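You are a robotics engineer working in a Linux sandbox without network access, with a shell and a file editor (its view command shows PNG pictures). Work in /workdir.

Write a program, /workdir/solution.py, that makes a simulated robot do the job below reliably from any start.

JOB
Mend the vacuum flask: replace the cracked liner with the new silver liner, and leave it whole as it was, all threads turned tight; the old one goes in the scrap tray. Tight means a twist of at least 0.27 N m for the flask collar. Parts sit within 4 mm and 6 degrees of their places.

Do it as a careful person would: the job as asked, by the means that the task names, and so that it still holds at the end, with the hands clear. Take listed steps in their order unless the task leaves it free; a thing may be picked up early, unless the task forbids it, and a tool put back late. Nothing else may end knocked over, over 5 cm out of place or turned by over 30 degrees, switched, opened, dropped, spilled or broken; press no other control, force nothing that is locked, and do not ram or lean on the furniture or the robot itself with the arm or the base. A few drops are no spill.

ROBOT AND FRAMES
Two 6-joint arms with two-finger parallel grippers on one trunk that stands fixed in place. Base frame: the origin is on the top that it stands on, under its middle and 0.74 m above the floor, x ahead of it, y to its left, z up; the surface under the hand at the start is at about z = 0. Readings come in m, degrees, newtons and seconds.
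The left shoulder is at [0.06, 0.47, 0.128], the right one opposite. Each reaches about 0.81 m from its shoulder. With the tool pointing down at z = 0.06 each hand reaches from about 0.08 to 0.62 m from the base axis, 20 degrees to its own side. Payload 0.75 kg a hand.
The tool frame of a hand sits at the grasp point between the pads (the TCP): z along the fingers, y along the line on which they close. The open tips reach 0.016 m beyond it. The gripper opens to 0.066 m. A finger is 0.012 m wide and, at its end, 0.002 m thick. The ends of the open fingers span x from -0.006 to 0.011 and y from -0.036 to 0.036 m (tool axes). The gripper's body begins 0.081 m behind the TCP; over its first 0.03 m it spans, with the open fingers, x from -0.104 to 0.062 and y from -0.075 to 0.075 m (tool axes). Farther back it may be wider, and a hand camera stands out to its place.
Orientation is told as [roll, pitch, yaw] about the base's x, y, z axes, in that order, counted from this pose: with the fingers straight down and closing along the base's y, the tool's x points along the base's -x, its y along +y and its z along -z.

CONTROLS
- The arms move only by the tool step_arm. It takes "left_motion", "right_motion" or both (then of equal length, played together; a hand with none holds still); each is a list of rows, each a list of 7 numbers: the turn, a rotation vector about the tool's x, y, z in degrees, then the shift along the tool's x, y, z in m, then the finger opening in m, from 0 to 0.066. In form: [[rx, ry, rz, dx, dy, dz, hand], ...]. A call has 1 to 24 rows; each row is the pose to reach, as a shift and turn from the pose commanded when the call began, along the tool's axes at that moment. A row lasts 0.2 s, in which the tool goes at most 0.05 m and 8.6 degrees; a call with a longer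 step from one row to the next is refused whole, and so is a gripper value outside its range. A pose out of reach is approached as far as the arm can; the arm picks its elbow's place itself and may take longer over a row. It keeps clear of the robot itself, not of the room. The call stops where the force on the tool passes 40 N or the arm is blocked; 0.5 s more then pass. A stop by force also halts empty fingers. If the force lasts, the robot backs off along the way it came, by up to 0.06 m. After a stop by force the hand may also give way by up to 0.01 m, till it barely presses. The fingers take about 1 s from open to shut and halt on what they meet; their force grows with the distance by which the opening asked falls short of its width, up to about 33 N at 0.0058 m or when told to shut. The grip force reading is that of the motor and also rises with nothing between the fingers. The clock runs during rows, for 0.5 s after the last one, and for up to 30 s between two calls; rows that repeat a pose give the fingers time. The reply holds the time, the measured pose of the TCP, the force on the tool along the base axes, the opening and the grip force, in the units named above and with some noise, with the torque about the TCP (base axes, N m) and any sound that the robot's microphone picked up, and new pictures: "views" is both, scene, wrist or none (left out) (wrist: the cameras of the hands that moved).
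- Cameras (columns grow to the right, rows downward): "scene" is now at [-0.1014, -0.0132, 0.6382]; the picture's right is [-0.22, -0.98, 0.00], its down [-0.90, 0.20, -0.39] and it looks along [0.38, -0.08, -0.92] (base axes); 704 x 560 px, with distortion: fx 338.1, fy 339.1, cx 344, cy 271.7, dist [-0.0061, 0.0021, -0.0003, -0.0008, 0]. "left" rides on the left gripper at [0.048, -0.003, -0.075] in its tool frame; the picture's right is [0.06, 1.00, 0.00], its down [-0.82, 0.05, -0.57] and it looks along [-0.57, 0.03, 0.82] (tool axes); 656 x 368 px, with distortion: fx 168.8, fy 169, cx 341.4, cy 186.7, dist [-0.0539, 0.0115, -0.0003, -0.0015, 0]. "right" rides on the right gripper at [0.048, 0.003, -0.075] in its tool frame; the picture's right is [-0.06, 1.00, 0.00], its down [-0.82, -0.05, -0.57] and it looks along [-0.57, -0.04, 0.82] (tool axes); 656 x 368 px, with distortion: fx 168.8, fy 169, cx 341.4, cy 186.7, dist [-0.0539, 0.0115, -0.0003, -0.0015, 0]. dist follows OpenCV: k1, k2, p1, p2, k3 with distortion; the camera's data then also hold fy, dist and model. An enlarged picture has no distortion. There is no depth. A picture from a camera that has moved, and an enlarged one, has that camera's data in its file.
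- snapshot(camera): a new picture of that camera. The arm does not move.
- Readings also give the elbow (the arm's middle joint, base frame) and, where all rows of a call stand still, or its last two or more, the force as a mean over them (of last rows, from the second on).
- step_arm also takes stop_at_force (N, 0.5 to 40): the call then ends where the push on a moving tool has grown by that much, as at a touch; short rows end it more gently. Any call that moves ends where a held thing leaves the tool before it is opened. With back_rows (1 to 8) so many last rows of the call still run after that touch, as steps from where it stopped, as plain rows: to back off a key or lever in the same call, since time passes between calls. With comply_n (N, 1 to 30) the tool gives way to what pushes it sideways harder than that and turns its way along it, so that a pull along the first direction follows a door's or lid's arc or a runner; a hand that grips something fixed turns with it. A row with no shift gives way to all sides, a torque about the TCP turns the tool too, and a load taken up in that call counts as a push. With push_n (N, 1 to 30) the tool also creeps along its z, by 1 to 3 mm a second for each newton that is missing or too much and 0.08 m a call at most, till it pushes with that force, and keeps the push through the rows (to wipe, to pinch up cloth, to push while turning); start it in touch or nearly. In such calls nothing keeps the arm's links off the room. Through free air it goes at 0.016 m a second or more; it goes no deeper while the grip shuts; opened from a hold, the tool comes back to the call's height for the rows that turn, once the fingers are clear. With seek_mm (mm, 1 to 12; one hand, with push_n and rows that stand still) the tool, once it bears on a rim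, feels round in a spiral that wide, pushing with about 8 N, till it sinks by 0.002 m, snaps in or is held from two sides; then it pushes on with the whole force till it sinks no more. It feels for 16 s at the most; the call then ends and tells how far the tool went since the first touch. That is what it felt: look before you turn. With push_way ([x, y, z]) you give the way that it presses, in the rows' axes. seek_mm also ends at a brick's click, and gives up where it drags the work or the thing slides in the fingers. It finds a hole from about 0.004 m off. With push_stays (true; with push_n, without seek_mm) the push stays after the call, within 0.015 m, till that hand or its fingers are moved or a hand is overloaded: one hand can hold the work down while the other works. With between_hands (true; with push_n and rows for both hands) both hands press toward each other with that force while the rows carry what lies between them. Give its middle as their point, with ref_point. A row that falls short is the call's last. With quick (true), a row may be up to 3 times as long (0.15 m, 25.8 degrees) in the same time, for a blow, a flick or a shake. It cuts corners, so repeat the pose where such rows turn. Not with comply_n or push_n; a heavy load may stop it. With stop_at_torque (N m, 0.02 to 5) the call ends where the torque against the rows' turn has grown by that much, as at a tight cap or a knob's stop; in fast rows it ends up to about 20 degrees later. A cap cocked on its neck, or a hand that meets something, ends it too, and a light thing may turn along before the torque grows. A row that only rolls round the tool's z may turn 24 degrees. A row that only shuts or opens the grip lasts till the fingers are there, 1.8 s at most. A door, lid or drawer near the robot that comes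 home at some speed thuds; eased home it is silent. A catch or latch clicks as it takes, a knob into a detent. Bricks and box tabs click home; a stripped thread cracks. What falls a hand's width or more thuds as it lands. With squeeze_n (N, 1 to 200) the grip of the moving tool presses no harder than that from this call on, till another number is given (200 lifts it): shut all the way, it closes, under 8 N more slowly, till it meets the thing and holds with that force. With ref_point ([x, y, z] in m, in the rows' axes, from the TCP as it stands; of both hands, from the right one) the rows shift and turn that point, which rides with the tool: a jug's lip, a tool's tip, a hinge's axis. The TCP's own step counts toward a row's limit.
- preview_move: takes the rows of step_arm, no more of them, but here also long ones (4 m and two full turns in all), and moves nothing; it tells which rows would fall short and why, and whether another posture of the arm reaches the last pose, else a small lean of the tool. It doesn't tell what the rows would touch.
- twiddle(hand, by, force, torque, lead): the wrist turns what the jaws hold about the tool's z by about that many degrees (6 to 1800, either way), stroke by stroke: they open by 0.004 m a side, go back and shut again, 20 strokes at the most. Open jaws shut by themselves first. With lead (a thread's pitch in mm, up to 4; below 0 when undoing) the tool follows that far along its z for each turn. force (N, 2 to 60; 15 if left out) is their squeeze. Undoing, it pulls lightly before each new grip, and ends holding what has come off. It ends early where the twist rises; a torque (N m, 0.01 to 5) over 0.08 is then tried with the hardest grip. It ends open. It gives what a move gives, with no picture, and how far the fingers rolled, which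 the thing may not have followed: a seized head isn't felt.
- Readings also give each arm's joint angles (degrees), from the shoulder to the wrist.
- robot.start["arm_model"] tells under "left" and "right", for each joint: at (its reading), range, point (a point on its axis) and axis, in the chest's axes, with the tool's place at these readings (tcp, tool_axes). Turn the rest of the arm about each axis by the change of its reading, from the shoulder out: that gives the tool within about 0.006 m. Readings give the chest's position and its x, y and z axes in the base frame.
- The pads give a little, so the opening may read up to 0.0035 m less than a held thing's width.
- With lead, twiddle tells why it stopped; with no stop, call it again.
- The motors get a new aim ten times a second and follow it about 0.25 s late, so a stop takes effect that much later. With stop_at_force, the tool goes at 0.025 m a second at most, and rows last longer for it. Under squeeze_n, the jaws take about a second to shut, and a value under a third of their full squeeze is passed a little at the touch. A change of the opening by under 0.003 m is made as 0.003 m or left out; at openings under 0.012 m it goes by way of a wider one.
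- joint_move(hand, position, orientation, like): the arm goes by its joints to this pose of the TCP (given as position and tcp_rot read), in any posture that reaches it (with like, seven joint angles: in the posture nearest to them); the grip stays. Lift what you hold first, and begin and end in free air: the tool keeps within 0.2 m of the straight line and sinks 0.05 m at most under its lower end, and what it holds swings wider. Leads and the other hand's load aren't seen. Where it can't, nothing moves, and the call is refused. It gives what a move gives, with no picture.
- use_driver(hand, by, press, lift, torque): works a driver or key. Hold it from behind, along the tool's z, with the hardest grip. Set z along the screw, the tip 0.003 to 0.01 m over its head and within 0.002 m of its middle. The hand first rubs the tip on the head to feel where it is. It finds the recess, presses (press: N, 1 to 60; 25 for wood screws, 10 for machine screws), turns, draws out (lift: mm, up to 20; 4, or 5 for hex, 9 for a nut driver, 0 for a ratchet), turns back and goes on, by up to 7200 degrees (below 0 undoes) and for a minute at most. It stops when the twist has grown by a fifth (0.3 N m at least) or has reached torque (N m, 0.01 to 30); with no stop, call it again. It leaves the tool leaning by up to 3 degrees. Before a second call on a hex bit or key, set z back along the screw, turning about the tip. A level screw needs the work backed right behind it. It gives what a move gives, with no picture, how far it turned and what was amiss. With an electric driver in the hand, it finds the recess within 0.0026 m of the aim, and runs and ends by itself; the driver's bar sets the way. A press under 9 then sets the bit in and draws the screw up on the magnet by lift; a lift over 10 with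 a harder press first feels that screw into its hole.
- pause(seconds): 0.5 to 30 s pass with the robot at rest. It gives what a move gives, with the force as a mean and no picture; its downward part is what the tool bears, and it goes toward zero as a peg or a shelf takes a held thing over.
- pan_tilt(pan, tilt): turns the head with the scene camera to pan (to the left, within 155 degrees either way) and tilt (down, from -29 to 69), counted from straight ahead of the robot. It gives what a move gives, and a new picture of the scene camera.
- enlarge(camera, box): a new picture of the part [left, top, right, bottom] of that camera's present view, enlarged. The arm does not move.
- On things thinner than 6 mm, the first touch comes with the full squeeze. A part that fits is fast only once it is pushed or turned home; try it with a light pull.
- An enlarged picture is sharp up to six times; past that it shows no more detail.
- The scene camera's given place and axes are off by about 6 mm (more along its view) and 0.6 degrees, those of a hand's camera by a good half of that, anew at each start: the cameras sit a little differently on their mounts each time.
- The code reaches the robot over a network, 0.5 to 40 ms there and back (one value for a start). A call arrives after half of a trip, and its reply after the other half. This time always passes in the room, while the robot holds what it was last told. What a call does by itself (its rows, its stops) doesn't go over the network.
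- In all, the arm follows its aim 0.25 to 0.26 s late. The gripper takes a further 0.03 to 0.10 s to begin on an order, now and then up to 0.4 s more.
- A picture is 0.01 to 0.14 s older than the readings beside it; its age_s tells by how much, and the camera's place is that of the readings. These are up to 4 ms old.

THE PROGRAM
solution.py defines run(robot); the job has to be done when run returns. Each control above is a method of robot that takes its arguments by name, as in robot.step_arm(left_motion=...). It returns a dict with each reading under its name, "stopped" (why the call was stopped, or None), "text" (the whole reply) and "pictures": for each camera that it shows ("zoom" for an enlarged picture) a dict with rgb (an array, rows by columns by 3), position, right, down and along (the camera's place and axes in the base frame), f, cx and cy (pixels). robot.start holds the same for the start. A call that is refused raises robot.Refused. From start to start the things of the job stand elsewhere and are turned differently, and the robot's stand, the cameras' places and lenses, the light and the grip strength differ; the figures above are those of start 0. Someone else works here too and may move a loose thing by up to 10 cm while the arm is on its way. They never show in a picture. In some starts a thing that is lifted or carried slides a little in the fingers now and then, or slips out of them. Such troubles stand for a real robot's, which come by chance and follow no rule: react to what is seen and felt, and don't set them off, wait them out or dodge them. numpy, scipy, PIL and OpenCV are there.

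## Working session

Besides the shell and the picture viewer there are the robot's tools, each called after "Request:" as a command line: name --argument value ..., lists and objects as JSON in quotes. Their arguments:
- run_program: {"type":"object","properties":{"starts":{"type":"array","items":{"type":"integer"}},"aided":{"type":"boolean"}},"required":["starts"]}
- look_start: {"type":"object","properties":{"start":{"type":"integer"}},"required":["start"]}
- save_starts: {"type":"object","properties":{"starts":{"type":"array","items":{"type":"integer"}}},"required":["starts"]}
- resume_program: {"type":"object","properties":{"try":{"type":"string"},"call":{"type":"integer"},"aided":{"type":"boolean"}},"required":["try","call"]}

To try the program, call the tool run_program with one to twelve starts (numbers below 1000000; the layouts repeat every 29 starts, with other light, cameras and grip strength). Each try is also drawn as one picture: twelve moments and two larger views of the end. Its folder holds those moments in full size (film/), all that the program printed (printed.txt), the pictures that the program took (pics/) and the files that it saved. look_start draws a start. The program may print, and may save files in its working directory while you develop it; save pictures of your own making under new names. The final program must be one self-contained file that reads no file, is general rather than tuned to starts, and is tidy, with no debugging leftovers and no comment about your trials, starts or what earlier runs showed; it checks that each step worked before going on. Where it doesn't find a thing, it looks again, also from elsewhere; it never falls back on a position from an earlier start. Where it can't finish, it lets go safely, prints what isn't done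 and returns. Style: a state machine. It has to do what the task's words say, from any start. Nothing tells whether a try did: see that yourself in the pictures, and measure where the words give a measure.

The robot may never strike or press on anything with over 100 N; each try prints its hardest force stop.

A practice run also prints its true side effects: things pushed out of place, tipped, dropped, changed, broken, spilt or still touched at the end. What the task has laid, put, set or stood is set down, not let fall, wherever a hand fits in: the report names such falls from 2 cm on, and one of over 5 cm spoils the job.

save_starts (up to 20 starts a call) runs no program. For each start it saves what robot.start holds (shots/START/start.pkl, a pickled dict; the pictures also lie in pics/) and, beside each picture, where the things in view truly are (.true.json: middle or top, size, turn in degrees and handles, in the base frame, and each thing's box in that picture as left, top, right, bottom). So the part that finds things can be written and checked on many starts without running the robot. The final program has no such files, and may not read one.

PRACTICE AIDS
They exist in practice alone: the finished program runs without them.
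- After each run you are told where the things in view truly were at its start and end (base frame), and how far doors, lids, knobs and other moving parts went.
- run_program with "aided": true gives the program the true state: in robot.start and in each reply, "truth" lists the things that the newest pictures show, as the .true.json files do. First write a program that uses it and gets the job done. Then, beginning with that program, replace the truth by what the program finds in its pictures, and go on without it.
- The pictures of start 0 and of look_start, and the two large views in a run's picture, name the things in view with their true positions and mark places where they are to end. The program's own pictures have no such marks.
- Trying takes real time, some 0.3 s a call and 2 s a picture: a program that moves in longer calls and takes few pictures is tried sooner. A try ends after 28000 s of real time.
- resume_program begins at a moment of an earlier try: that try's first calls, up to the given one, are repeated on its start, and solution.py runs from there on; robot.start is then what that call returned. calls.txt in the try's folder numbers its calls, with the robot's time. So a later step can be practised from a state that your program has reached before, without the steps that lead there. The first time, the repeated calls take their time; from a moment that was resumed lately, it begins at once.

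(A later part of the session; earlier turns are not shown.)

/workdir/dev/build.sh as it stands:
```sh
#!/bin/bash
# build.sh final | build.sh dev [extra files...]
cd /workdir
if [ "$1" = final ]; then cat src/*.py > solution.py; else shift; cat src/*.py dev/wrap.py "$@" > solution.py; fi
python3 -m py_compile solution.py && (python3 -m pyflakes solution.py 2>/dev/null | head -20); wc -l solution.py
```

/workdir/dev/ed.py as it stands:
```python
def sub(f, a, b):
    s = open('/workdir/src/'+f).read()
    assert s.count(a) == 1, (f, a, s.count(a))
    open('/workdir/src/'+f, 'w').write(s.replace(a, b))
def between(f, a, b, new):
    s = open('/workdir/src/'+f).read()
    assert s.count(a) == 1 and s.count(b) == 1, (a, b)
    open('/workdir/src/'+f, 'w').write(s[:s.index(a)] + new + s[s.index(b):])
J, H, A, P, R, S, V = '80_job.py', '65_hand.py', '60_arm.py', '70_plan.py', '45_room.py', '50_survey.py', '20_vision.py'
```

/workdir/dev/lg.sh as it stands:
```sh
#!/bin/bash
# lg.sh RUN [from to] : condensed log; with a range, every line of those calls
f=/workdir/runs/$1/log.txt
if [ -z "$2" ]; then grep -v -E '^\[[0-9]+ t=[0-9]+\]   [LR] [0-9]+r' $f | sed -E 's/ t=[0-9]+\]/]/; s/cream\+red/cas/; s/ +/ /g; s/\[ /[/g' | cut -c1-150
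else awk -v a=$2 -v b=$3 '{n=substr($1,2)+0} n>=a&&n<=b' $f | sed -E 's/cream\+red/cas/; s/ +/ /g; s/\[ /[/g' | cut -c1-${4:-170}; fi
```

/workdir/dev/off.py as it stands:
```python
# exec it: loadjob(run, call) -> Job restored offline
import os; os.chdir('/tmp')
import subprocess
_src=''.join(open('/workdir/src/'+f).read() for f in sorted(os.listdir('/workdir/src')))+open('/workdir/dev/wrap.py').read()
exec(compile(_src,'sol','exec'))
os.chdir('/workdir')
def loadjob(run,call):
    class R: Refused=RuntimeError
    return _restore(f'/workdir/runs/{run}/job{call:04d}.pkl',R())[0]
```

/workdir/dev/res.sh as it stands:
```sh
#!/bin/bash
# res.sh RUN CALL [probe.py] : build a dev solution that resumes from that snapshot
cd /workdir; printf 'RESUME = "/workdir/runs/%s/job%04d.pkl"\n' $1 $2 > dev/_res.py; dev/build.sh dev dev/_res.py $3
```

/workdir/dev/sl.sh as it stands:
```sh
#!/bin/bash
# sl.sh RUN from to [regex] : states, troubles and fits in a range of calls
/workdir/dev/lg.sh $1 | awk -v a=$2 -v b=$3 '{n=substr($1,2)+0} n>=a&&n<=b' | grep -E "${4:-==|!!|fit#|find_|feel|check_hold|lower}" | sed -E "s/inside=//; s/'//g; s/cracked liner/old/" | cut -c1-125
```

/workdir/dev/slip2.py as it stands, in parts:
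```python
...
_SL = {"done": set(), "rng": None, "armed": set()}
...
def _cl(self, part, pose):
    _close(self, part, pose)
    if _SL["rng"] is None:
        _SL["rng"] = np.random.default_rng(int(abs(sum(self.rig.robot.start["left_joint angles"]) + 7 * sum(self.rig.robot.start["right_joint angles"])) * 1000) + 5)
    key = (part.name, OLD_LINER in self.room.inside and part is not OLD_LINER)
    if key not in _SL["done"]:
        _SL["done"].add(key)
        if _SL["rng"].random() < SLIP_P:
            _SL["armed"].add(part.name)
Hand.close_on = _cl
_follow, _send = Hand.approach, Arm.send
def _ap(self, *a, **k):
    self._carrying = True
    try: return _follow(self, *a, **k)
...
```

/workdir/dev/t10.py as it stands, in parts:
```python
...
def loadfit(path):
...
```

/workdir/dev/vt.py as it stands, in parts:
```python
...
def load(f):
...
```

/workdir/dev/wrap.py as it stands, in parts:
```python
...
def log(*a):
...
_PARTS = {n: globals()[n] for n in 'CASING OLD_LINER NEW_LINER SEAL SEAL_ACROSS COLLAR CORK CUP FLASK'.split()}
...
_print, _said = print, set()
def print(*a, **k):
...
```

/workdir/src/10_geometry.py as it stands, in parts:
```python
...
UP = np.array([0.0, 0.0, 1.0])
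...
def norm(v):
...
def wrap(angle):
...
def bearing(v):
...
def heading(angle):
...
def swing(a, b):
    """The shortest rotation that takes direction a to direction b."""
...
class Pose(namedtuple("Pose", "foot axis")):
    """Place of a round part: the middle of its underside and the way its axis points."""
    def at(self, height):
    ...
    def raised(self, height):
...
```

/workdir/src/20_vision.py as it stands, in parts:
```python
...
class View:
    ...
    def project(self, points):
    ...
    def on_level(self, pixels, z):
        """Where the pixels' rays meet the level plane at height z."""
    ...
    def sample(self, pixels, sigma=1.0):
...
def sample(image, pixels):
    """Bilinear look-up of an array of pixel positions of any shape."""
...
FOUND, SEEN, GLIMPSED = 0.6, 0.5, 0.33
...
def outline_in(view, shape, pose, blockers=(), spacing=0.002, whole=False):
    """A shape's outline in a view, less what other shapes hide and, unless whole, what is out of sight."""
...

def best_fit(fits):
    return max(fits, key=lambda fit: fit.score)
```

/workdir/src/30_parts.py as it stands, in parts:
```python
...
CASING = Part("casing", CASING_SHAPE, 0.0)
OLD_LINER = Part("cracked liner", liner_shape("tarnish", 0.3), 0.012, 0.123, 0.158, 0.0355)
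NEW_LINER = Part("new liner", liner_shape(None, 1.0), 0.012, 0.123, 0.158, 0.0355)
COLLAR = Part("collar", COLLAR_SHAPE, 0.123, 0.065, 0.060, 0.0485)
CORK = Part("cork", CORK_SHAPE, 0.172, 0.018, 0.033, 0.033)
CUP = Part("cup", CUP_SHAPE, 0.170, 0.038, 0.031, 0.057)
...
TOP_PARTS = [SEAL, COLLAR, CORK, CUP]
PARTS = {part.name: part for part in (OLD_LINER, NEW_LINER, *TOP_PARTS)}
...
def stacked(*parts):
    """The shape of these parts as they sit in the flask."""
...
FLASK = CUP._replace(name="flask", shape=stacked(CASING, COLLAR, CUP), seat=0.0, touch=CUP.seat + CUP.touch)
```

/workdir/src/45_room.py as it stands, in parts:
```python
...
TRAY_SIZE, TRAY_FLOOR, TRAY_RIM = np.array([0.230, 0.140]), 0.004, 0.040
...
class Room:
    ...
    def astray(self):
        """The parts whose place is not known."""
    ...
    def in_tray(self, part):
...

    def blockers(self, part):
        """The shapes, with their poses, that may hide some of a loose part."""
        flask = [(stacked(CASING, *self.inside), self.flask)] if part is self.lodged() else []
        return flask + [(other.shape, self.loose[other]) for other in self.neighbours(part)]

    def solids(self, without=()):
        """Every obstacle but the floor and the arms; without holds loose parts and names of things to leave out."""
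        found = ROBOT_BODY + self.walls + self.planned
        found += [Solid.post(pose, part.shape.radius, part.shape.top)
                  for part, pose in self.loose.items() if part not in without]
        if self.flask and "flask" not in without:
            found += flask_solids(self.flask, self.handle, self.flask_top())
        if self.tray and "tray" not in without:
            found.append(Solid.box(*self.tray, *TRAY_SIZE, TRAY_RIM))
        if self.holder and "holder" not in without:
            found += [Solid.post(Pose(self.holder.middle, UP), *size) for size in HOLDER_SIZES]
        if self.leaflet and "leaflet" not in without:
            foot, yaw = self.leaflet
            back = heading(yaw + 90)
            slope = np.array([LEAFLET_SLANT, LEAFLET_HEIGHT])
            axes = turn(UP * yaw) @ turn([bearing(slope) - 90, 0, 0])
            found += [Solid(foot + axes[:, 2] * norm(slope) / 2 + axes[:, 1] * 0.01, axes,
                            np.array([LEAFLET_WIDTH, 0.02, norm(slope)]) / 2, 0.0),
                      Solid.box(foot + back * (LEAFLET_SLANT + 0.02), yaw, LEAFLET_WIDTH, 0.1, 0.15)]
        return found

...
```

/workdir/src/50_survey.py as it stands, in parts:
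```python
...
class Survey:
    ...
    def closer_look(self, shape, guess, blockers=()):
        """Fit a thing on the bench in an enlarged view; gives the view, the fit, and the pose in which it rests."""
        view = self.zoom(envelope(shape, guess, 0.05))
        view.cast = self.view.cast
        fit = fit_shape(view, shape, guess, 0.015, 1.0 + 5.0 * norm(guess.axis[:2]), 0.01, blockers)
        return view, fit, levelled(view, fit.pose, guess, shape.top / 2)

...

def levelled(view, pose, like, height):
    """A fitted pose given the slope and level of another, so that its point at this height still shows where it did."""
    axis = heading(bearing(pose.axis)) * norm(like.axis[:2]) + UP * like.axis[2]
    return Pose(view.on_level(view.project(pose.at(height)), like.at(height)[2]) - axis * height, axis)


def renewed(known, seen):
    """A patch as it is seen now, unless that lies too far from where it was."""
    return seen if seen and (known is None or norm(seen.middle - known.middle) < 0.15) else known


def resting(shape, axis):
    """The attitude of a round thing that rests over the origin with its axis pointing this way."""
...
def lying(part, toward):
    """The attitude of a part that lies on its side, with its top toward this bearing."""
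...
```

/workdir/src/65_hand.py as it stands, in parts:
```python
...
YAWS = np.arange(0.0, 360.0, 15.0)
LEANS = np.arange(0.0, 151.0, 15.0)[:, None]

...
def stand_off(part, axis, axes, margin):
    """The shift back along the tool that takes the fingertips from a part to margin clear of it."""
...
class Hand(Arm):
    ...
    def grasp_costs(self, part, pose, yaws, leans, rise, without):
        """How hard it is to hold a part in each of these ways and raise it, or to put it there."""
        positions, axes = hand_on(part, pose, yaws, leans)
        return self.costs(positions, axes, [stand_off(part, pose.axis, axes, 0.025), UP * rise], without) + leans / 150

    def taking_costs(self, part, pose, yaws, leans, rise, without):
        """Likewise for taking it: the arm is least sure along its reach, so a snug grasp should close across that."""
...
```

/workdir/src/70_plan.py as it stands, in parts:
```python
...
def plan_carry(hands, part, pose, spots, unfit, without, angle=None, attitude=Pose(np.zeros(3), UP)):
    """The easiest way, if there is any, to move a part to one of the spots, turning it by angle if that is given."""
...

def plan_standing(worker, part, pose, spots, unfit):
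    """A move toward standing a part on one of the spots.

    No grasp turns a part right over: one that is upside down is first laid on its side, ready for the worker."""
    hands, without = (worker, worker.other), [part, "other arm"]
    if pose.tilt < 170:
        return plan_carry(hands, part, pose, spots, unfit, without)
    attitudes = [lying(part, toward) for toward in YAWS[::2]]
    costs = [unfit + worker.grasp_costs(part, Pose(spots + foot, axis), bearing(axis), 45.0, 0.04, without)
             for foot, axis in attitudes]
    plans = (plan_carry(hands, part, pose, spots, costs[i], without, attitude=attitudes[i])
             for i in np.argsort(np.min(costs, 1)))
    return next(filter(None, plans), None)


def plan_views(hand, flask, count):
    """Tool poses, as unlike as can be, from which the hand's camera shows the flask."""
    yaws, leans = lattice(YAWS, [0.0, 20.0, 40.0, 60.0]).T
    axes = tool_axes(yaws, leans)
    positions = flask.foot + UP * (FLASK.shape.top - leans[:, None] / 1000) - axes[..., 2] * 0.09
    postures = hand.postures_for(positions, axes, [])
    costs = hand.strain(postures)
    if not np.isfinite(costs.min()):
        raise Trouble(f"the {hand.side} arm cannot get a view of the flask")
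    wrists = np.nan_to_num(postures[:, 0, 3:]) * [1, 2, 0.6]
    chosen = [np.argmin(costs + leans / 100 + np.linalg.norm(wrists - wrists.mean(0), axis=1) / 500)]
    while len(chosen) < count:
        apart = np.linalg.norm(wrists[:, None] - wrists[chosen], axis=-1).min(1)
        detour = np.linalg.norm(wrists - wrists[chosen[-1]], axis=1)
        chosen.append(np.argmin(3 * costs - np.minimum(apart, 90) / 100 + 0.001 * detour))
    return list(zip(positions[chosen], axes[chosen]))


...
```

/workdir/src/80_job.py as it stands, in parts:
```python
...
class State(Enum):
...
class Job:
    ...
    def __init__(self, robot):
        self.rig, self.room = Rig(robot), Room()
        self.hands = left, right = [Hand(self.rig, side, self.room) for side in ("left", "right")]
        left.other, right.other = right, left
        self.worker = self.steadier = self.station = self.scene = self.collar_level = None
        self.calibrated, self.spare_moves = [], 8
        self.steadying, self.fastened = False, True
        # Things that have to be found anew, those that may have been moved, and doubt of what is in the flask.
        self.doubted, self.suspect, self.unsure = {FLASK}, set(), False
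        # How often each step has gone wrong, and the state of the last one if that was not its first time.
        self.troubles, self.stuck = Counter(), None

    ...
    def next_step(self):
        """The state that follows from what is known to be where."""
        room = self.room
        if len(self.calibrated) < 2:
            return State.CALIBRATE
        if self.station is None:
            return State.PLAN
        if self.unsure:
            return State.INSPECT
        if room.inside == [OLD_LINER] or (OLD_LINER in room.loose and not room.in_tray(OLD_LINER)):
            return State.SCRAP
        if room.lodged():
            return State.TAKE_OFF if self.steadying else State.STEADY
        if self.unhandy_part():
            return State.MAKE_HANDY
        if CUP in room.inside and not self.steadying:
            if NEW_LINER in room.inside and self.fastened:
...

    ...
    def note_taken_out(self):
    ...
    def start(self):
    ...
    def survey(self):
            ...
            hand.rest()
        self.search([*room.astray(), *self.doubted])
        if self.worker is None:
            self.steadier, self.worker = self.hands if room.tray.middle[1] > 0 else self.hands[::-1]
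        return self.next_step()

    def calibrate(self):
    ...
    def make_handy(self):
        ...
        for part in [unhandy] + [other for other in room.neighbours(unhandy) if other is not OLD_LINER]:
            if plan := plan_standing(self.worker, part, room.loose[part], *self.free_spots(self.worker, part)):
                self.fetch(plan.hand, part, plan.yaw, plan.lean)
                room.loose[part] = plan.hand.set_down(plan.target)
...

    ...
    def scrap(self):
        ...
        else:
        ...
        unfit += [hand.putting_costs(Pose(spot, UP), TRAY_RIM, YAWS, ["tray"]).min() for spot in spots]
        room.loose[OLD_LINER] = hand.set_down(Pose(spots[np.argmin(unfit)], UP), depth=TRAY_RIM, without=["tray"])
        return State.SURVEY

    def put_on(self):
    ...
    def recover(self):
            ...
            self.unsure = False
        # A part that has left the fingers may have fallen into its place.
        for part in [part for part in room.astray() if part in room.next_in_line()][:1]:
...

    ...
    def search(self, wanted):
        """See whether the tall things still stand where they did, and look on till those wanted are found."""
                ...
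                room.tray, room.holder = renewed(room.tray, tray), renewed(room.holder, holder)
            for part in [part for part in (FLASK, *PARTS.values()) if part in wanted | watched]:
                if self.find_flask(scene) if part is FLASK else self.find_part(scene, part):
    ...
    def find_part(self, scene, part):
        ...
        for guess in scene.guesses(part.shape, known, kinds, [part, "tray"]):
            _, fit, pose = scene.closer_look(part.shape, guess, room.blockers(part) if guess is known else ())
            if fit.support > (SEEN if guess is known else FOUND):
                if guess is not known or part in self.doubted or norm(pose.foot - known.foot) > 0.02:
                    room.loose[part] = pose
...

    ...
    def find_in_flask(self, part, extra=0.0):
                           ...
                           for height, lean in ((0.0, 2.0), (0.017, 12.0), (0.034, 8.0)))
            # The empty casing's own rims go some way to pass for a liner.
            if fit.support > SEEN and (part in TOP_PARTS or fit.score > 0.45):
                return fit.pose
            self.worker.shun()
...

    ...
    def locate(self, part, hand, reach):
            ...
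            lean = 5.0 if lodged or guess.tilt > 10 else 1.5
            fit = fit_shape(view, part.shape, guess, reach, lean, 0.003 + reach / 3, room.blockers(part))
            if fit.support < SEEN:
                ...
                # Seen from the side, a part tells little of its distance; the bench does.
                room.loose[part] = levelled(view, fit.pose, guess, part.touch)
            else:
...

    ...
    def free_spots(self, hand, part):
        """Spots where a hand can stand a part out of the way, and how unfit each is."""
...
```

```bash
cd /workdir && python3 dev/mont.py 3 520 runs/063_start125/fit081.jpg runs/063_start125/fit099.jpg runs/063_start125/fit124.jpg runs/063_start128/fit023.jpg runs/063_start128/fit024.jpg runs/063_start121/film/$(ls runs/063_start121/film | tail -1); dev/sl.sh 063_start121 389 430 | cut -c1-130 | tail -22; dev/sl.sh 063_start125 277 287 | cut -c1-130
```

```text
[389] fit#67 cas top=[153.9 -82.2 138.8] d=[4.7 4.6 3.4] ax=[-0.9 -0.2] sup=0.68 sc=0.71
[389] > find_flask True [149.2 -86.8 0.4] 68.0
[390] fit#68 tarnish top=[237.1 -315.7 187.9] d=[-12.9 10.3 11.9] ax=[-1. 1.] sup=0.27 sc=0.26
[391] fit#69 tarnish top=[144. -202.4 176.8] d=[2. 3.6 0.8] ax=[0.3 -0.1] sup=0.19 sc=0.16
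[392] fit#70 tarnish top=[303. -263.9 180.1] d=[-3. 2.1 4.1] ax=[0.1 -0.5] sup=0.20 sc=0.17
[393] fit#71 tarnish top=[144. -196.9 -5.3] d=[6. -2.9 -5.3] ax=[0.3 0.2] sup=0.25 sc=0.29
[394] fit#72 tarnish top=[16.6 127.6 7.5] d=[2.6 9.6 7.5] ax=[-0.9 1.2] sup=0.23 sc=0.16
[395] fit#73 tarnish top=[87.9 -248.5 -0.6] d=[-6.1 -10.5 -0.6] ax=[0.1 -0.2] sup=0.18 sc=0.15
[396] fit#74 tarnish top=[-33.6 111.6 83.1] d=[-1.6 -4.6 51.1] ax=[-53. -14.9] sup=0.95 sc=0.63
[396] > find_part old True [139.3 164.5 32. ]
[397] fit#75 None top=[67.2 -205.9 178.3] d=[6.8 -10.1 -0.6] ax=[-0.4 -0.3] sup=0.88 sc=0.81
[397] > find_part new liner True [60.4 -195.7 2.9]
[397] == STEADY []
[399] fit#76 cas top=[146.3 -88. 134.9] d=[-2.9 -1.2 -0.5] ax=[-0.4 0.1] sup=0.71 sc=0.66
[402] fit#77 cas top=[146.7 -87.5 134.8] d=[0.4 0.6 -0.1] ax=[-0.8 -0.5] sup=0.72 sc=0.68
[408] == PUT_ON []
[413] fit#78 cas top=[149.1 -79.3 136.3] d=[2.4 8.2 1.5] ax=[0.7 -0.1] sup=0.66 sc=0.63
[415] fit#79 None top=[61.6 -201.9 178.4] d=[1.2 -6.2 -0.5] ax=[1. -0.6] sup=0.82 sc=0.70
[419] fit#80 None top=[61.8 -201.7 178.5] d=[0.5 0. 0.1] ax=[1.1 -0.5] sup=0.88 sc=0.74
[427] > feel short -0.9 off [-0.5 -1. -0.9]
[430] fit#81 None top=[61.8 -201.6 192.7] d=[-0.1 -0.8 0.5] ax=[0.8 -0.3] sup=0.84 sc=0.73
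[430] > check_hold new liner touch@[2.4 -0.2 6.7] tilt [-0.2 1.1]
[277] fit#74 None top=[26.6 -215.3 176.2] d=[-0.1 -0.1 0.2] ax=[-0. -0.1] sup=0.84 sc=0.73
[277] > find_part new liner True [26.8 -215.2 -0. ]
[278] fit#75 cream top=[56.1 -268.6 63.5] d=[-5.9 -6.6 -3.5] ax=[2.2 0.2] sup=0.17 sc=0.15
[279] fit#76 cream top=[566.5 -207.5 76. ] d=[-19.5 2.5 9. ] ax=[0.1 -0.3] sup=0.19 sc=0.24
[280] fit#77 cream top=[540.8 -80.5 66.3] d=[2.8 5.5 -0.7] ax=[-0.2 -0.3] sup=0.16 sc=0.19
[281] fit#78 cream top=[214.3 -186.6 1.4] d=[-3.7 3.4 1.4] ax=[0.2 0. ] sup=0.18 sc=0.17
[282] fit#79 cream top=[-6.2 109.2 0.8] d=[-0.2 -8.8 0.8] ax=[-0.1 0.1] sup=0.18 sc=0.16
[283] fit#80 cream top=[406.4 -183.7 -9.3] d=[8.4 -5.7 -9.3] ax=[-0. 0.1] sup=0.26 sc=0.26
[284] fit#81 cream top=[275.5 -190.3 14.5] d=[-2.4 5.7 -8.8] ax=[53.6 8.4] sup=0.43 sc=0.38
[285] fit#82 cream top=[537.2 -276. 30.4] d=[5.2 -4.1 7.2] ax=[3.3 -53.2] sup=0.24 sc=0.30
[286] fit#83 cream top=[233. -239.8 17.1] d=[8. 2. -6.2] ax=[7.8 -52.1] sup=0.25 sc=0.23
[286] > find_part collar False None
```

View /workdir/dev/a.png

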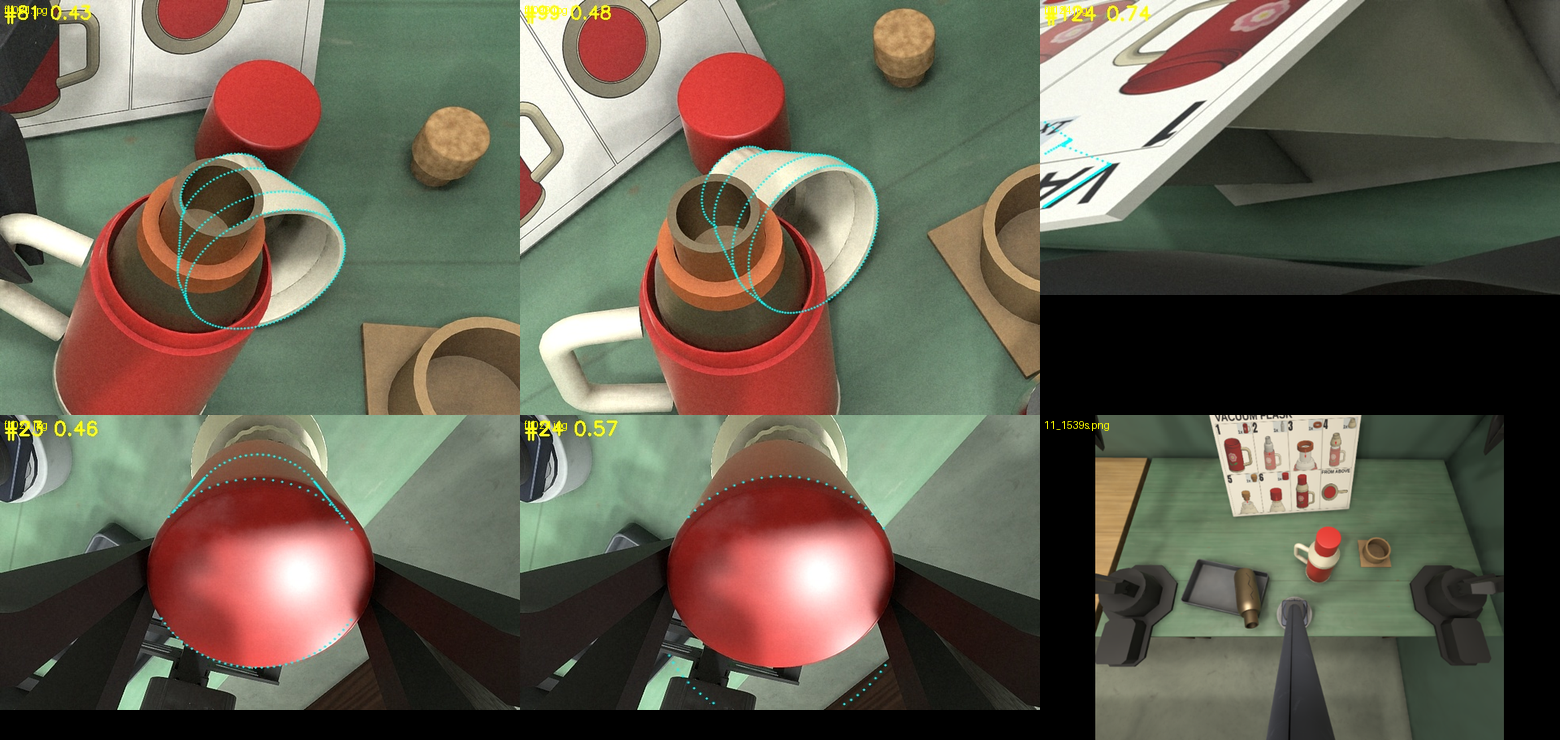

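```bash
cd /workdir && cp -r src old/src_063 && cat > /tmp/e4.py <<'EOF'
exec(open('/workdir/dev/ed.py').read())
# A: closed face
sub(V,'''def best_fit(fits):''','''def share_in_sight(view, shape, pose, blockers):
    """How much of a shape's outline lies in the picture and behind nothing else."""
    whole = outline_in(view, shape, pose, whole=True).weights.sum()
    return outline_in(view, shape, pose, blockers).weights.sum() / max(whole, 1e-6)


def looks_closed(view, shape, pose):
    """Whether a shape's top is as bright in its middle as at its rim, unlike an open mouth."""
    ring = heading(np.arange(0, 360, 15)) @ swing(UP, pose.axis).T * shape.radius
    *middle, rim = (view.sample(view.project(pose.at(shape.top) + ring * share), 2.0).mean(-1)
                    for share in (0.2, 0.4, 0.5, 0.6, 0.9))
    return np.percentile(middle, 25) > 0.7 * np.median(rim)


def best_fit(fits):''')
sub(J,'''            # The empty casing's own rims go some way to pass for a liner.
            if fit.support > SEEN and (part in TOP_PARTS or fit.score > 0.45):
''','''            # The cracked liner's rim may pass for the cork, and the empty casing's own rims for a liner.
            genuine = looks_closed(view, part.shape, fit.pose) if part is CORK else part in TOP_PARTS or fit.score > 0.45
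            if fit.support > SEEN and genuine:
''')
# B': the bench first
sub(J,'''        self.search([*room.astray(), *self.doubted])
        if self.worker is None:''','''        self.search([*room.astray(), *self.doubted])
        if self.unsure and self.find_part(self.scene, room.inside[-1]):
            self.note_taken_out()
            self.unsure = False
        if self.worker is None:''')
# C: blockers
between(R,'''    def blockers(self, part):''','''    def solids(self''','''    def blockers(self, part, pose):
        """The shapes, with their poses, that may hide some of a loose part in this pose."""
        things = [(other.shape, place) for other, place in self.loose.items() if other is not part]
        things += [(stacked(CASING, *self.inside), self.flask)] if self.flask and part not in self.inside else []
        middle = pose.at(part.shape.top / 2)
        return [(shape, place) for shape, place in things if norm((place.foot - middle)[:2]) < 0.1 + shape.top]

''')
between(J,'''            _, fit, pose = scene.closer_look(part.shape, guess, room.blockers''','''                if guess is not known or part in self.doubted''','''            blockers = room.blockers(part, guess)
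            view, fit, pose = scene.closer_look(part.shape, guess, blockers)
            enough = SEEN if guess is known else FOUND
            if fit.support > enough and share_in_sight(view, part.shape, fit.pose, blockers) > 0.4:
''')
sub(J,"room.blockers(part))","room.blockers(part, guess))")
# D: scrapped flag
sub(J,'''        self.steadying, self.fastened = False, True
''','''        self.steadying, self.fastened, self.scrapped = False, True, False
''')
sub(J,"(OLD_LINER in room.loose and not room.in_tray(OLD_LINER)):\n            return State.SCRAP","(OLD_LINER in room.loose and not (self.scrapped and room.in_tray(OLD_LINER))):\n            return State.SCRAP")
sub(J,'''depth=TRAY_RIM, without=["tray"])
''','''depth=TRAY_RIM, without=["tray"])
        self.scrapped = True
''')
sub(J,'''        # A part that has left the fingers may have fallen''','''        if self.stuck is State.SCRAP and OLD_LINER in room.loose:
            # If it has fallen into the tray and cannot be stood up there, it stays as it lies.
            self.scrapped = True
        # A part that has left the fingers may have fallen''')
# E: propped
between(S,'''def levelled(''','''def renewed(''','''def levelled(view, shape, pose, like, height):
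    """A fitted pose given the slope and level of another, so that its point at this height still shows where it did.

    A lying thing that clearly slopes otherwise is taken to be propped up, with its lower end on the bench."""
    if 10 < like.tilt < 170 and abs(pose.tilt - like.tilt) > 8:
        like = resting(shape, pose.axis)
    axis = heading(bearing(pose.axis)) * norm(like.axis[:2]) + UP * like.axis[2]
    return Pose(view.on_level(view.project(pose.at(height)), like.at(height)[2]) - axis * height, axis)


''')
sub(S,"levelled(view, fit.pose, guess, shape.top / 2)","levelled(view, shape, fit.pose, guess, shape.top / 2)")
sub(J,"levelled(view, fit.pose, guess, part.touch)","levelled(view, part.shape, fit.pose, guess, part.touch)")
EOF
python3 /tmp/e4.py; awk 'length>120 {print FILENAME":"FNR": "$0}' src/*.py; grep -n "blockers\|levelled" dev/wrap.py; sed -n 1,200p dev/wrap.py | grep -n "def _restore" -A28
```

```text
src/80_job.py:465:             genuine = looks_closed(view, part.shape, fit.pose) if part is CORK else part in TOP_PARTS or fit.score > 0.45
29:    if len(a) > 3: a, k = a[:3], dict(blockers=a[3])
35:    line = outline_in(view, shape, f.pose, k.get("blockers", ()))
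42:    pickle.dump(dict(view=state, pieces=shape.pieces, guess=tuple(guess), a=a, k={x: y for x, y in k.items() if x != "blockers"},
43:                     blockers=[(s.pieces, tuple(p)) for s, p in k.get("blockers", ())], fit=(tuple(f.pose), f.support)), open(f"fit{_S['pic']:03d}.pkl", "wb"))
73:def _restore(path, robot):
74-    import gzip
75-    class U(pickle.Unpickler):
76-        def persistent_load(self, i):
77-            return {"robot": lambda: robot, "readings": lambda: i[1], "part": lambda: _PARTS[i[1]], "state": lambda: State[i[1]],
78-                    "class": lambda: globals()[i[1]], "half": lambda: i[1].astype(np.float32), "empty": dict}[i[0]]()
79-    job, name, _S["n"], _S["pic"] = U(gzip.open(path)).load()
80-    return job, name
81-RESUME, PROBE = None, None
82-for _n in State:
83-    if _n is not State.DONE: _state(_n.name.lower())
84-def _note(cls, name, fmt):
85-    f = getattr(cls, name)
86-    def g(self, *a, **k):
87-        r = f(self, *a, **k)
88-        log(f" > {name}", fmt(self, a, r)); return r
89-    setattr(cls, name, g)
90-_note(Arm, "calibrate", lambda s, a, r: f"{r:.2f} {s.link.offsets}")
91-_note(Arm, "feel", lambda s, a, r: f"short {r*1000:.1f} off {mm(s.position - a[0])}")
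92-_note(Hand, "check_hold", lambda s, a, r: f"{s.part.name} touch@{mm(s.hold.at(s.part.touch))} tilt {np.degrees(s.hold.axis[:2])}")
93-_note(Hand, "lower", lambda s, a, r: f"short {r*1000:.1f} target {mm(a[0].foot)}")
94-_note(Job, "find_flask", lambda s, a, r: f"{r} {mm(s.room.flask.foot) if s.room.flask else None} {s.room.handle}")
95-_note(Job, "find_part", lambda s, a, r: f"{a[1].name} {r} {mm(s.room.loose[a[1]].foot) if a[1] in s.room.loose else None}")
96-_note(Job, "grip_collar", lambda s, a, r: f"height {r*1000:.1f}")
97-_fh = find_handle
98-def find_handle(*a):
99-    r = _fh(*a); log("  handle %.0f q=%.2f" % r); return r
100-_run = run
101-def run(robot):
```

```bash
cd /workdir && cat > /tmp/e5.py <<'EOF'
exec(open('/workdir/dev/ed.py').read())
sub(R,"if self.flask and part not in self.inside else []","if self.flask else []")
sub(J,'''        if self.unsure and self.find_part(self.scene, room.inside[-1]):
            self.note_taken_out()
            self.unsure = False
        if self.worker is None:''','''        if self.worker is None:''')
sub(J,'''            for part in [part for part in (FLASK, *PARTS.values())''','''            if self.unsure and self.find_part(scene, room.inside[-1]):
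                self.note_taken_out()
                self.unsure = False
            for part in [part for part in (FLASK, *PARTS.values())''')
sub(J,'''            genuine = looks_closed(view, part.shape, fit.pose) if part is CORK else part in TOP_PARTS or fit.score > 0.45
            if fit.support > SEEN and genuine:
''','''            genuine = part in TOP_PARTS or fit.score > 0.45
            if fit.support > SEEN and (looks_closed(view, part.shape, fit.pose) if part is CORK else genuine):
''')
s=open('/workdir/dev/wrap.py').read()
s=s.replace("    return job, name\nRESUME","    job.__dict__.setdefault('scrapped', OLD_LINER in job.room.loose)\n    return job, name\nRESUME")
open('/workdir/dev/wrap.py','w').write(s)
EOF
python3 /tmp/e5.py; cat > dev/t16.py <<'EOF'
exec(open('/workdir/dev/t10.py').read().split("if __name__")[0])
import re,glob,sys
out={True:[],False:[]}
def ratio(view,shape,pose):
    ring = heading(np.arange(0, 360, 15)) @ swing(UP, pose.axis).T * shape.radius
    *middle, rim = (view.sample(view.project(pose.at(shape.top) + ring * share), 2.0).mean(-1) for share in (0.2, 0.4, 0.5, 0.6, 0.9))
    return np.percentile(middle, 25)/np.median(rim)
for f in sorted(glob.glob('runs/06[23]_start*/log.txt')):
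    run=f[:-8]; state=''; n=0; m0=0
    for l in open(f):
        if '==' in l: state=l.split('==')[1].split()[0]
        m=re.search(r'fit#(\d+) (\S+) top=.*sup=(\S+) sc=(\S+)',l)
        if not m: continue
        p=f'{run}/fit{int(m[1]):03d}.pkl'
        if m[2]=='cork' and state=='INSPECT':
            n+=1
            if float(m[3])>.5:
                v,shape,guess,a,k=loadfit(p); out[False].append(ratio(v,shape,Pose(*pickle.load(open(p,'rb'))['fit'][0])))
        elif m[2]=='cream+red+cream+cork' and (n==0):
            v,shape,guess,a,k=loadfit(p); out[True].append(ratio(v,CORK.shape,Pose(*pickle.load(open(p,'rb'))['fit'][0]).raised(CORK.seat)))
for k in out: print(k,len(out[k]),np.round(np.sort(out[k])[[0,1,2,3,-4,-3,-2,-1]],2).tolist())
EOF
python3 dev/t16.py; dev/res.sh 063_start125 259
```

```text
True 70 [0.6499999761581421, 0.6700000166893005, 0.7099999785423279, 0.7300000190734863, 1.0399999618530273, 1.0499999523162842, 1.0499999523162842, 1.059999942779541]
False 107 [0.07000000029802322, 0.07000000029802322, 0.09000000357627869, 0.09000000357627869, 0.5799999833106995, 0.5799999833106995, 0.5799999833106995, 0.6000000238418579]
2607 solution.py
```

Request:
resume_program --try "runs/063_start125" --call 259 --aided true

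```text
start 125: the program ran to its end; ended at 770 s after 232 calls; force stops 0; side effects: none; picture: runs/064_start125/film.png
truly, at the start (base frame, m): flask casing middle [0.196, -0.123, 0.068], turned -92.0 degrees; new silver liner middle [0.027, -0.218, 0.088], turned 73.0 degrees; flask collar middle [0.197, -0.098, 0.157], turned -92.0 degrees; flask cup middle [0.197, -0.098, 0.194], turned -92.0 degrees; scrap top [0.033, 0.193, 0.004], turned -92.0 degrees; leaflet middle [0.402, -0.03, 0.133], turned -79.0 degrees; liner holder middle [0.152, -0.3, 0.02], turned -90.0 degrees
truly, at the end (base frame, m): flask casing middle [0.178, -0.114, 0.068], turned 65.0 degrees; new silver liner middle [0.027, -0.218, 0.088], turned 73.0 degrees; rubber seal middle [0.167, -0.136, 0.16], turned 65.0 degrees; cork middle [0.338, -0.48, 0.018], turned -43.0 degrees; flask collar middle [0.241, -0.195, 0.033], turned 90.0 degrees; flask cup middle [0.38, -0.381, 0.024], turned 174.0 degrees; cracked liner middle [0.167, -0.136, 0.1], turned 65.0 degrees; scrap top [0.033, 0.193, 0.004], turned -92.0 degrees; liner holder middle [0.146, -0.309, 0.02], turned -95.0 degrees
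neither arm can get at the collar.
the new liner is not in the flask; the collar is not in the flask; the cork is not in the flask; the cup is no
```

```bash
cd /workdir && cat > /tmp/e6.py <<'EOF'
exec(open('/workdir/dev/ed.py').read())
sub(V,"> 0.7 * np.median(rim)","> 0.63 * np.median(rim)")
between(P,'''def plan_standing(''','''def plan_views(''','''def plan_laying(worker, part, pose, spots, unfit):
    """A way, if there is any, to lay a part on one of the spots so that the worker can then stand it up."""
    without = [part, "other arm"]
    attitudes = [lying(part, toward) for toward in YAWS[::2]]
    costs = [unfit + worker.grasp_costs(part, Pose(spots + foot, axis), bearing(axis), 45.0, 0.04, without)
             for foot, axis in attitudes]
    plans = (plan_carry((worker, worker.other), part, pose, spots, costs[i], without, attitude=attitudes[i])
             for i in np.argsort(np.min(costs, 1)))
    return next(filter(None, plans), None)


''')
sub(J,'''            if plan := plan_standing(self.worker, part, room.loose[part], *self.free_spots(self.worker, part)):
''','''            pose, (spots, unfit) = room.loose[part], self.free_spots(self.worker, part)
            plan = plan_carry(self.hands, part, pose, spots, unfit, [part, "other arm"])
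            if plan is None and pose.tilt > 10 and self.spare_moves:
                # What is upside down or lies awkwardly takes two moves.
                plan = plan_laying(self.worker, part, pose, spots, unfit)
            if plan:
''')
EOF
python3 /tmp/e6.py; dev/sl.sh 064_start125 259 420 '==|TROUBLE|find_part collar' | cut -c1-100 | head -24
cat > dev/t12.py <<'EOF'
exec(open('/workdir/dev/off.py').read())
import time,glob,sys
run,part=sys.argv[1],_PARTS[sys.argv[3]] if sys.argv[3] in _PARTS else PARTS[sys.argv[3]]
job=loadjob(run,int(sys.argv[2])); room=job.room; pose=room.loose[part]
_print(pose.foot.round(3).tolist(),pose.axis.round(2).tolist())
for hand in job.hands:
    t=hand.taking_costs(part,pose,bearing(pose.axis)+YAWS,LEANS,0.04,[part,'other arm'])
    _print(hand.side,[(float(l[0]),float(y),round(float(t[i,j]),2)) for i,l in enumerate(LEANS) for j,y in enumerate(YAWS) if np.isfinite(t[i,j])])
spots,unfit=job.free_spots(job.worker,part)
t0=time.time(); _print(plan_carry(job.hands,part,pose,spots,unfit,[part,'other arm']),time.time()-t0)
t0=time.time(); _print(plan_laying(job.worker,part,pose,spots,unfit),time.time()-t0)
EOF
ls runs/064_start125 | grep job | head -14 | tr '\n' ' '
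```

```text
[259] == RECOVER [old, seal]
[264] == SURVEY [old, seal, collar]
[276] > find_part collar False None
[279] == INSPECT [old, seal, collar]
[283] == SURVEY [old, seal]
[293] > find_part collar True [208.1 -197.5 44. ]
[293] == MAKE_HANDY [old, seal]
[322] == SURVEY [old, seal]
[326] == MAKE_HANDY [old, seal]
[349] == SURVEY [old, seal]
[353] == MAKE_HANDY [old, seal]
[353] !! TROUBLE neither arm can get at the collar
[353] == RECOVER [old, seal]
[363] == SURVEY [old, seal]
[369] > find_part collar True [208. -197.6 44. ]
[371] == MAKE_HANDY [old, seal]
[371] !! TROUBLE neither arm can get at the collar
[371] == RECOVER [old, seal]
[381] == SURVEY [old, seal]
[387] > find_part collar True [208. -197.6 44. ]
[389] == MAKE_HANDY [old, seal]
[389] !! TROUBLE neither arm can get at the collar
[389] == RECOVER [old, seal]
[399] == SURVEY [old, seal]
job0259.pkl job0264.pkl job0279.pkl job0283.pkl job0293.pkl job0322.pkl job0326.pkl job0349.pkl job0353.pkl job0363.pkl job0371.pkl job0381.pkl job0389.pkl job0399.pkl 
```

```bash
cd /workdir && python3 dev/t12.py 064_start125 293 collar 2>&1 | cut -c1-600;  python3 dev/t12.py 064_start125 353 collar 2>&1 | cut -c1-600
```

```text
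[0.208, -0.197, 0.044] [0.94, 0.14, -0.31]
left []
right []
None 0.31248998641967773
None 0.8650662899017334
[0.208, -0.197, 0.044] [0.94, 0.14, -0.31]
left []
right [(105.0, 0.0, 1.5)]
None 0.32114171981811523
None 0.9089131355285645
```

```bash
cd /workdir && cat > dev/t17.py <<'EOF'
exec(open('/workdir/dev/off.py').read())
job=loadjob('064_start125',353); room=job.room; w=job.worker
for part in (COLLAR,CUP,CORK,NEW_LINER):
    spots,unfit=job.free_spots(w,part); wo=[part,'other arm']
    st=w.grasp_costs(part,Pose(spots[:,None,None],UP),YAWS[::2],LEANS,0.04,wo).min((0,2))
    tk=np.array([w.grasp_costs(part,Pose(spots[:,None]+f,a),bearing(a),LEANS[:,0],0.04,wo).min(0) for f,a in [lying(part,t) for t in YAWS[::2]]])
    _print(part.name,'\n set ',[round(float(x),2) for x in st],'\n take',[round(float(x),2) for x in tk.min(0)],'\n nhead',np.isfinite(tk).sum(0).tolist())
EOF
python3 dev/t17.py; python3 dev/mont.py 2 700 runs/064_start125/film/$(ls runs/064_start125/film | tail -1) runs/064_start125/$(ls runs/064_start125 | grep 'fit.*jpg' | tail -3 | head -1)
```

```text
collar 
 set  [0.02, 0.12, 0.23, 0.35, 0.46, 1.01, inf, inf, inf, inf, inf] 
 take [inf, inf, inf, inf, 1.15, 0.53, 0.63, 0.72, 0.82, 0.93, 1.06] 
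 nhead [0, 0, 0, 0, 12, 12, 12, 12, 12, 12, 12]
cup 
 set  [0.02, 0.12, 0.25, 0.35, 0.98, inf, inf, inf, inf, inf, inf] 
 take [inf, inf, inf, 0.49, 0.41, 0.51, 0.62, 0.72, 0.85, 0.95, 1.71] 
 nhead [0, 0, 0, 12, 12, 12, 12, 12, 12, 11, 11]
cork 
 set  [0.02, 0.13, 0.26, 0.36, 0.87, inf, inf, inf, inf, inf, inf] 
 take [inf, inf, inf, 1.08, 0.41, 0.52, 0.62, 0.73, 0.86, 0.99, inf] 
 nhead [0, 0, 0, 12, 12, 12, 12, 12, 12, 12, 0]
new liner 
 set  [0.01, 0.12, 0.22, 0.33, 0.46, 0.56, 0.67, 1.23, inf, inf, inf] 
 take [inf, inf, inf, 0.41, 0.42, 0.52, 0.62, 0.73, 0.84, 0.96, 1.54] 
 nhead [0, 0, 0, 10, 11, 12, 12, 12, 12, 12, 11]
```

View /workdir/dev/a.png

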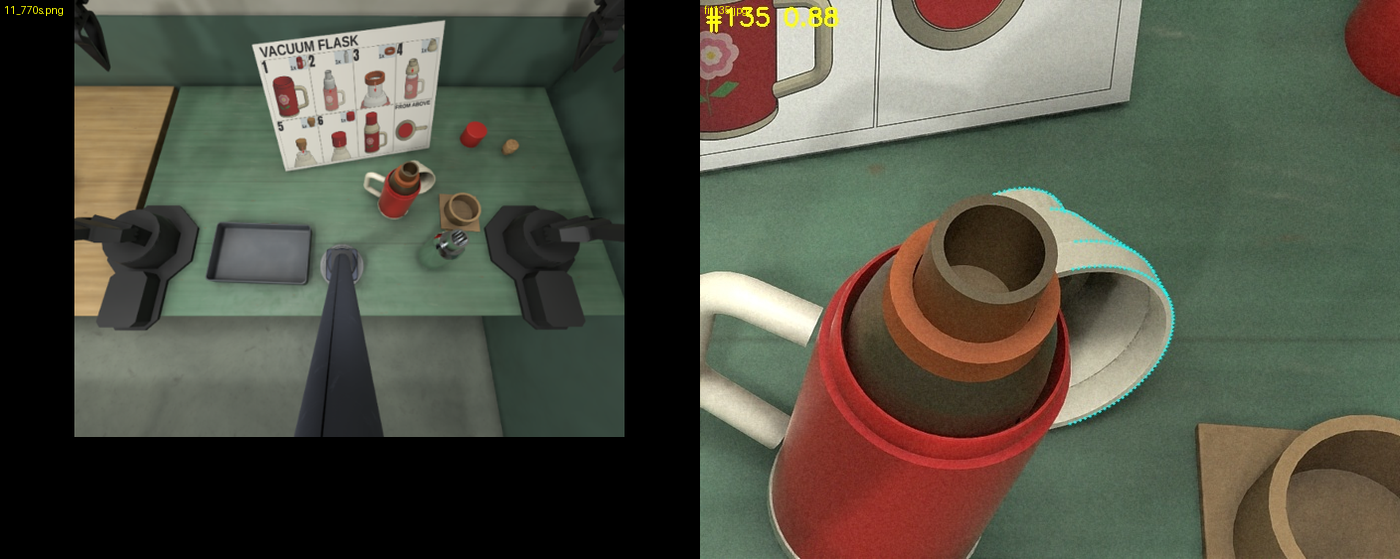

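```bash
cd /workdir && cat > /tmp/e7.py <<'EOF'
exec(open('/workdir/dev/ed.py').read())
sub(P,"bearing(axis), 45.0, 0.04","bearing(axis), 60.0, 0.04")
sub(H,"LEANS = np.arange(0.0, 151.0, 15.0)[:, None]","LEANS = np.r_[0.0:151.0:15.0, -75.0:-121.0:-15.0][:, None]")
sub(H,"without) + leans / 150","without) + np.abs(leans) / 150")
EOF
python3 /tmp/e7.py; awk 'length>120 {print FILENAME":"FNR": "$0}' src/*.py; python3 dev/t12.py 064_start125 293 collar 2>&1 | cut -c1-400;  python3 dev/t12.py 064_start125 353 collar 2>&1 | cut -c1-400; dev/res.sh 063_start125 259
```

```text
src/65_hand.py:52:         return self.costs(positions, axes, [stand_off(part, pose.axis, axes, 0.025), UP * rise], without) + np.abs(leans) / 150
[0.208, -0.197, 0.044] [0.94, 0.14, -0.31]
left []
right []
None 0.37323689460754395
None 1.309929609298706
[0.208, -0.197, 0.044] [0.94, 0.14, -0.31]
left []
right [(105.0, 0.0, 1.5), (-90.0, 180.0, 1.53)]
None 0.48755598068237305
Carry(hand=<__main__.Hand object at 0x7fb1b2d820d0>, yaw=np.float64(188.71665529757198), lean=np.float64(-90.0), target=Pose(foot=array([ 0.5, -0.5,  0. ]), axis=array([-0.8, -0.5, -0.3]))) 0.16707396507263184
2608 solution.py
```

Request:
resume_program --try "runs/063_start125" --call 259 --aided true

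```text
start 125: the program ran to its end; ended at 1518 s after 710 calls; force stops 0; side effects: none; picture: runs/065_start125/film.png
truly, at the start (base frame, m): flask casing middle [0.196, -0.123, 0.068], turned -92.0 degrees; new silver liner middle [0.027, -0.218, 0.088], turned 73.0 degrees; flask collar middle [0.197, -0.098, 0.157], turned -92.0 degrees; flask cup middle [0.197, -0.098, 0.194], turned -92.0 degrees; scrap top [0.033, 0.193, 0.004], turned -92.0 degrees; leaflet middle [0.402, -0.03, 0.133], turned -79.0 degrees; liner holder middle [0.152, -0.3, 0.02], turned -90.0 degrees
truly, at the end (base frame, m): flask casing middle [0.166, -0.107, 0.068], turned 58.0 degrees; new silver liner middle [0.153, -0.129, 0.1], turned 34.0 degrees; rubber seal middle [0.153, -0.13, 0.16], turned -22.0 degrees; cork middle [0.154, -0.129, 0.19], turned 64.0 degrees; flask collar middle [0.152, -0.128, 0.157], turned -137.0 degrees; flask cup middle [0.152, -0.128, 0.194], turned 84.0 degrees; cracked liner middle [0.044, 0.193, 0.092], turned 48.0 degrees; liner holder middle [0.146, -0.309, 0.02], turned -95.0 degrees
the right arm was stopped in row 15 (right hand): the held thing left the tool.
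The flask is mended, and the cracked liner is in the scrap tray.
```

```bash
cd /workdir && dev/sl.sh 065_start125 259 1000 '==|TROUBLE|find_part collar|check_hold collar|lower' | cut -c1-130 | head -48; cat > /tmp/e8.py <<'EOF'
exec(open('/workdir/dev/ed.py').read())
sub(H,"""        return self.costs(positions, axes, [stand_off(part, pose.axis, axes, 0.025), UP * rise], without) + np.abs(leans) / 150
""","""        shifts = [stand_off(part, pose.axis, axes, 0.025), UP * rise]
        return self.costs(positions, axes, shifts, without) + np.abs(leans) / 150
""")
s=open('/workdir/dev/wrap.py').read()
s=s.replace("setdefault('scrapped', OLD_LINER in job.room.loose)","setdefault('scrapped', OLD_LINER in job.room.loose)")
EOF
python3 /tmp/e8.py; ls runs/063_start121 | grep job03 | tr '\n' ' '; dev/res.sh 063_start121 362
```

```text
[259] == RECOVER [old, seal]
[264] == SURVEY [old, seal, collar]
[276] > find_part collar False None
[279] == INSPECT [old, seal, collar]
[283] == SURVEY [old, seal]
[293] > find_part collar True [208.1 -197.5 44. ]
[293] == MAKE_HANDY [old, seal]
[318] > lower short 0.2 target [380. -380. 0.]
[325] == SURVEY [old, seal]
[329] == MAKE_HANDY [old, seal]
[351] > check_hold collar touch@[1.1 0.1 7.8] tilt [57.3 -0.3]
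[355] > check_hold collar touch@[1.7 -0.5 7.7] tilt [57.3 -0.2]
[359] > lower short 0.4 target [355.9 -547.6 44. ]
[373] == SURVEY [old, seal]
[377] == MAKE_HANDY [old, seal]
[400] > check_hold collar touch@[1.5 0. 10.2] tilt [-49.8 0. ]
[404] > check_hold collar touch@[0.8 0.2 10.3] tilt [-49.4 0.2]
[407] > lower short 1.5 target [440. -480. 0.]
[417] == SURVEY [old, seal]
[421] == STEADY [old, seal]
[430] == TAKE_OFF [old, seal]
[461] !! TROUBLE the right arm was stopped in row 15 (right hand): the held thing left the tool; the commanded pose is now th
[461] == RECOVER [old]
[466] == SURVEY [old, seal]
[471] > find_part collar True [442.9 -480. 1.6]
[473] == SCRAP [old]
[533] > lower short 0.9 target [46.9 195.3 4. ]
[546] == SURVEY []
[551] == STEADY []
[571] == PUT_ON []
[628] > lower short 0.7 target [163.4 -137. 11.7]
[635] == SURVEY [new liner]
[638] == PUT_ON [new liner]
[673] > lower short -0.7 target [166. -137.7 180.9]
[680] == FASTEN [new liner, seal]
[684] == SURVEY [new liner, seal]
[687] == PUT_ON [new liner, seal]
[708] > check_hold collar touch@[2. -0.1 7.9] tilt [-0.1 0. ]
[711] > check_hold collar touch@[2.4 -0.5 13.5] tilt [0.4 -0.3]
[727] > lower short -0.5 target [164.4 -136.8 131.4]
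[733] == FASTEN [new liner, seal, collar]
[852] == SURVEY [new liner, seal, collar]
[855] == PUT_ON [new liner, seal, collar]
[889] > lower short 0.1 target [153.9 -129. 171.2]
[894] == SURVEY [new liner, seal, collar, cork]
[897] == PUT_ON [new liner, seal, collar, cork]
[933] > lower short 1.5 target [154.3 -130.8 169.5]
[940] == FASTEN [new liner, seal, collar, cork, cup]
job0318.pkl job0321.pkl job0362.pkl job0372.pkl job0381.pkl job0386.pkl job0397.pkl 2609 solution.py
```

Request:
resume_program --try "runs/063_start121" --call 362 --aided true

```text
start 121: the program ran to its end; ended at 1365 s after 514 calls; force stops 0; side effects: none; picture: runs/066_start121/film.png
truly, at the start (base frame, m): flask casing middle [0.233, -0.012, 0.068], turned -133.0 degrees; new silver liner middle [0.089, -0.197, 0.088], turned 85.0 degrees; flask collar middle [0.25, 0.006, 0.157], turned -133.0 degrees; flask cup middle [0.25, 0.006, 0.194], turned -133.0 degrees; scrap top [0.086, 0.206, 0.004], turned -100.0 degrees; leaflet middle [0.466, 0.017, 0.133], turned -85.0 degrees; liner holder middle [0.202, -0.25, 0.02], turned -90.0 degrees; scrap tray middle [0.086, 0.206, 0.02], turned -100.0 degrees
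truly, at the end (base frame, m): flask casing middle [0.157, -0.056, 0.068], turned 60.0 degrees; flask collar middle [0.144, -0.078, 0.157], turned -106.0 degrees; flask cup middle [0.144, -0.078, 0.194], turned 60.0 degrees; cracked liner middle [0.105, 0.208, 0.092], turned 113.0 degrees; scrap top [0.08, 0.204, 0.004], turned -102.0 degrees; liner holder middle [0.202, -0.25, 0.02], turned -90.0 degrees; scrap tray middle [0.08, 0.204, 0.02], turned -102.0 degrees
the seal is not where it should be.
The flask is mended, and the cracked liner is in the scrap tray.
```

```bash
cd /workdir
python3 - <<'EOF'
s=open('/workdir/dev/slip2.py').read()
a=s.index('    if _SL["rng"] is None:'); b=s.index('Hand.close_on = _cl')
s=s[:a]+'''    if _SL["rng"] is None:
        import zlib
        _SL["rng"] = np.random.default_rng(zlib.crc32(np.asarray(self.rig.robot.start["pictures"]["scene"]["rgb"]).tobytes()))
        keys = [("flask", True), ("cracked liner", False), ("new liner", False)] + [(n, b) for n in ("cup", "cork", "collar", "seal") for b in (True, False)]
        _SL["keys"] = {keys[i] for i in _SL["rng"].choice(len(keys), 2, replace=False)}
        log("SLIPS PLANNED", _SL["keys"])
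    key = (part.name, OLD_LINER in self.room.inside and part is not OLD_LINER)
    if key in _SL["keys"]:
        _SL["keys"].discard(key)
        _SL["armed"].add(part.name)
'''+s[b:]
open('/workdir/dev/slip2.py','w').write(s)
EOF
dev/build.sh dev dev/slip2.py
```

```text
2643 solution.py
```

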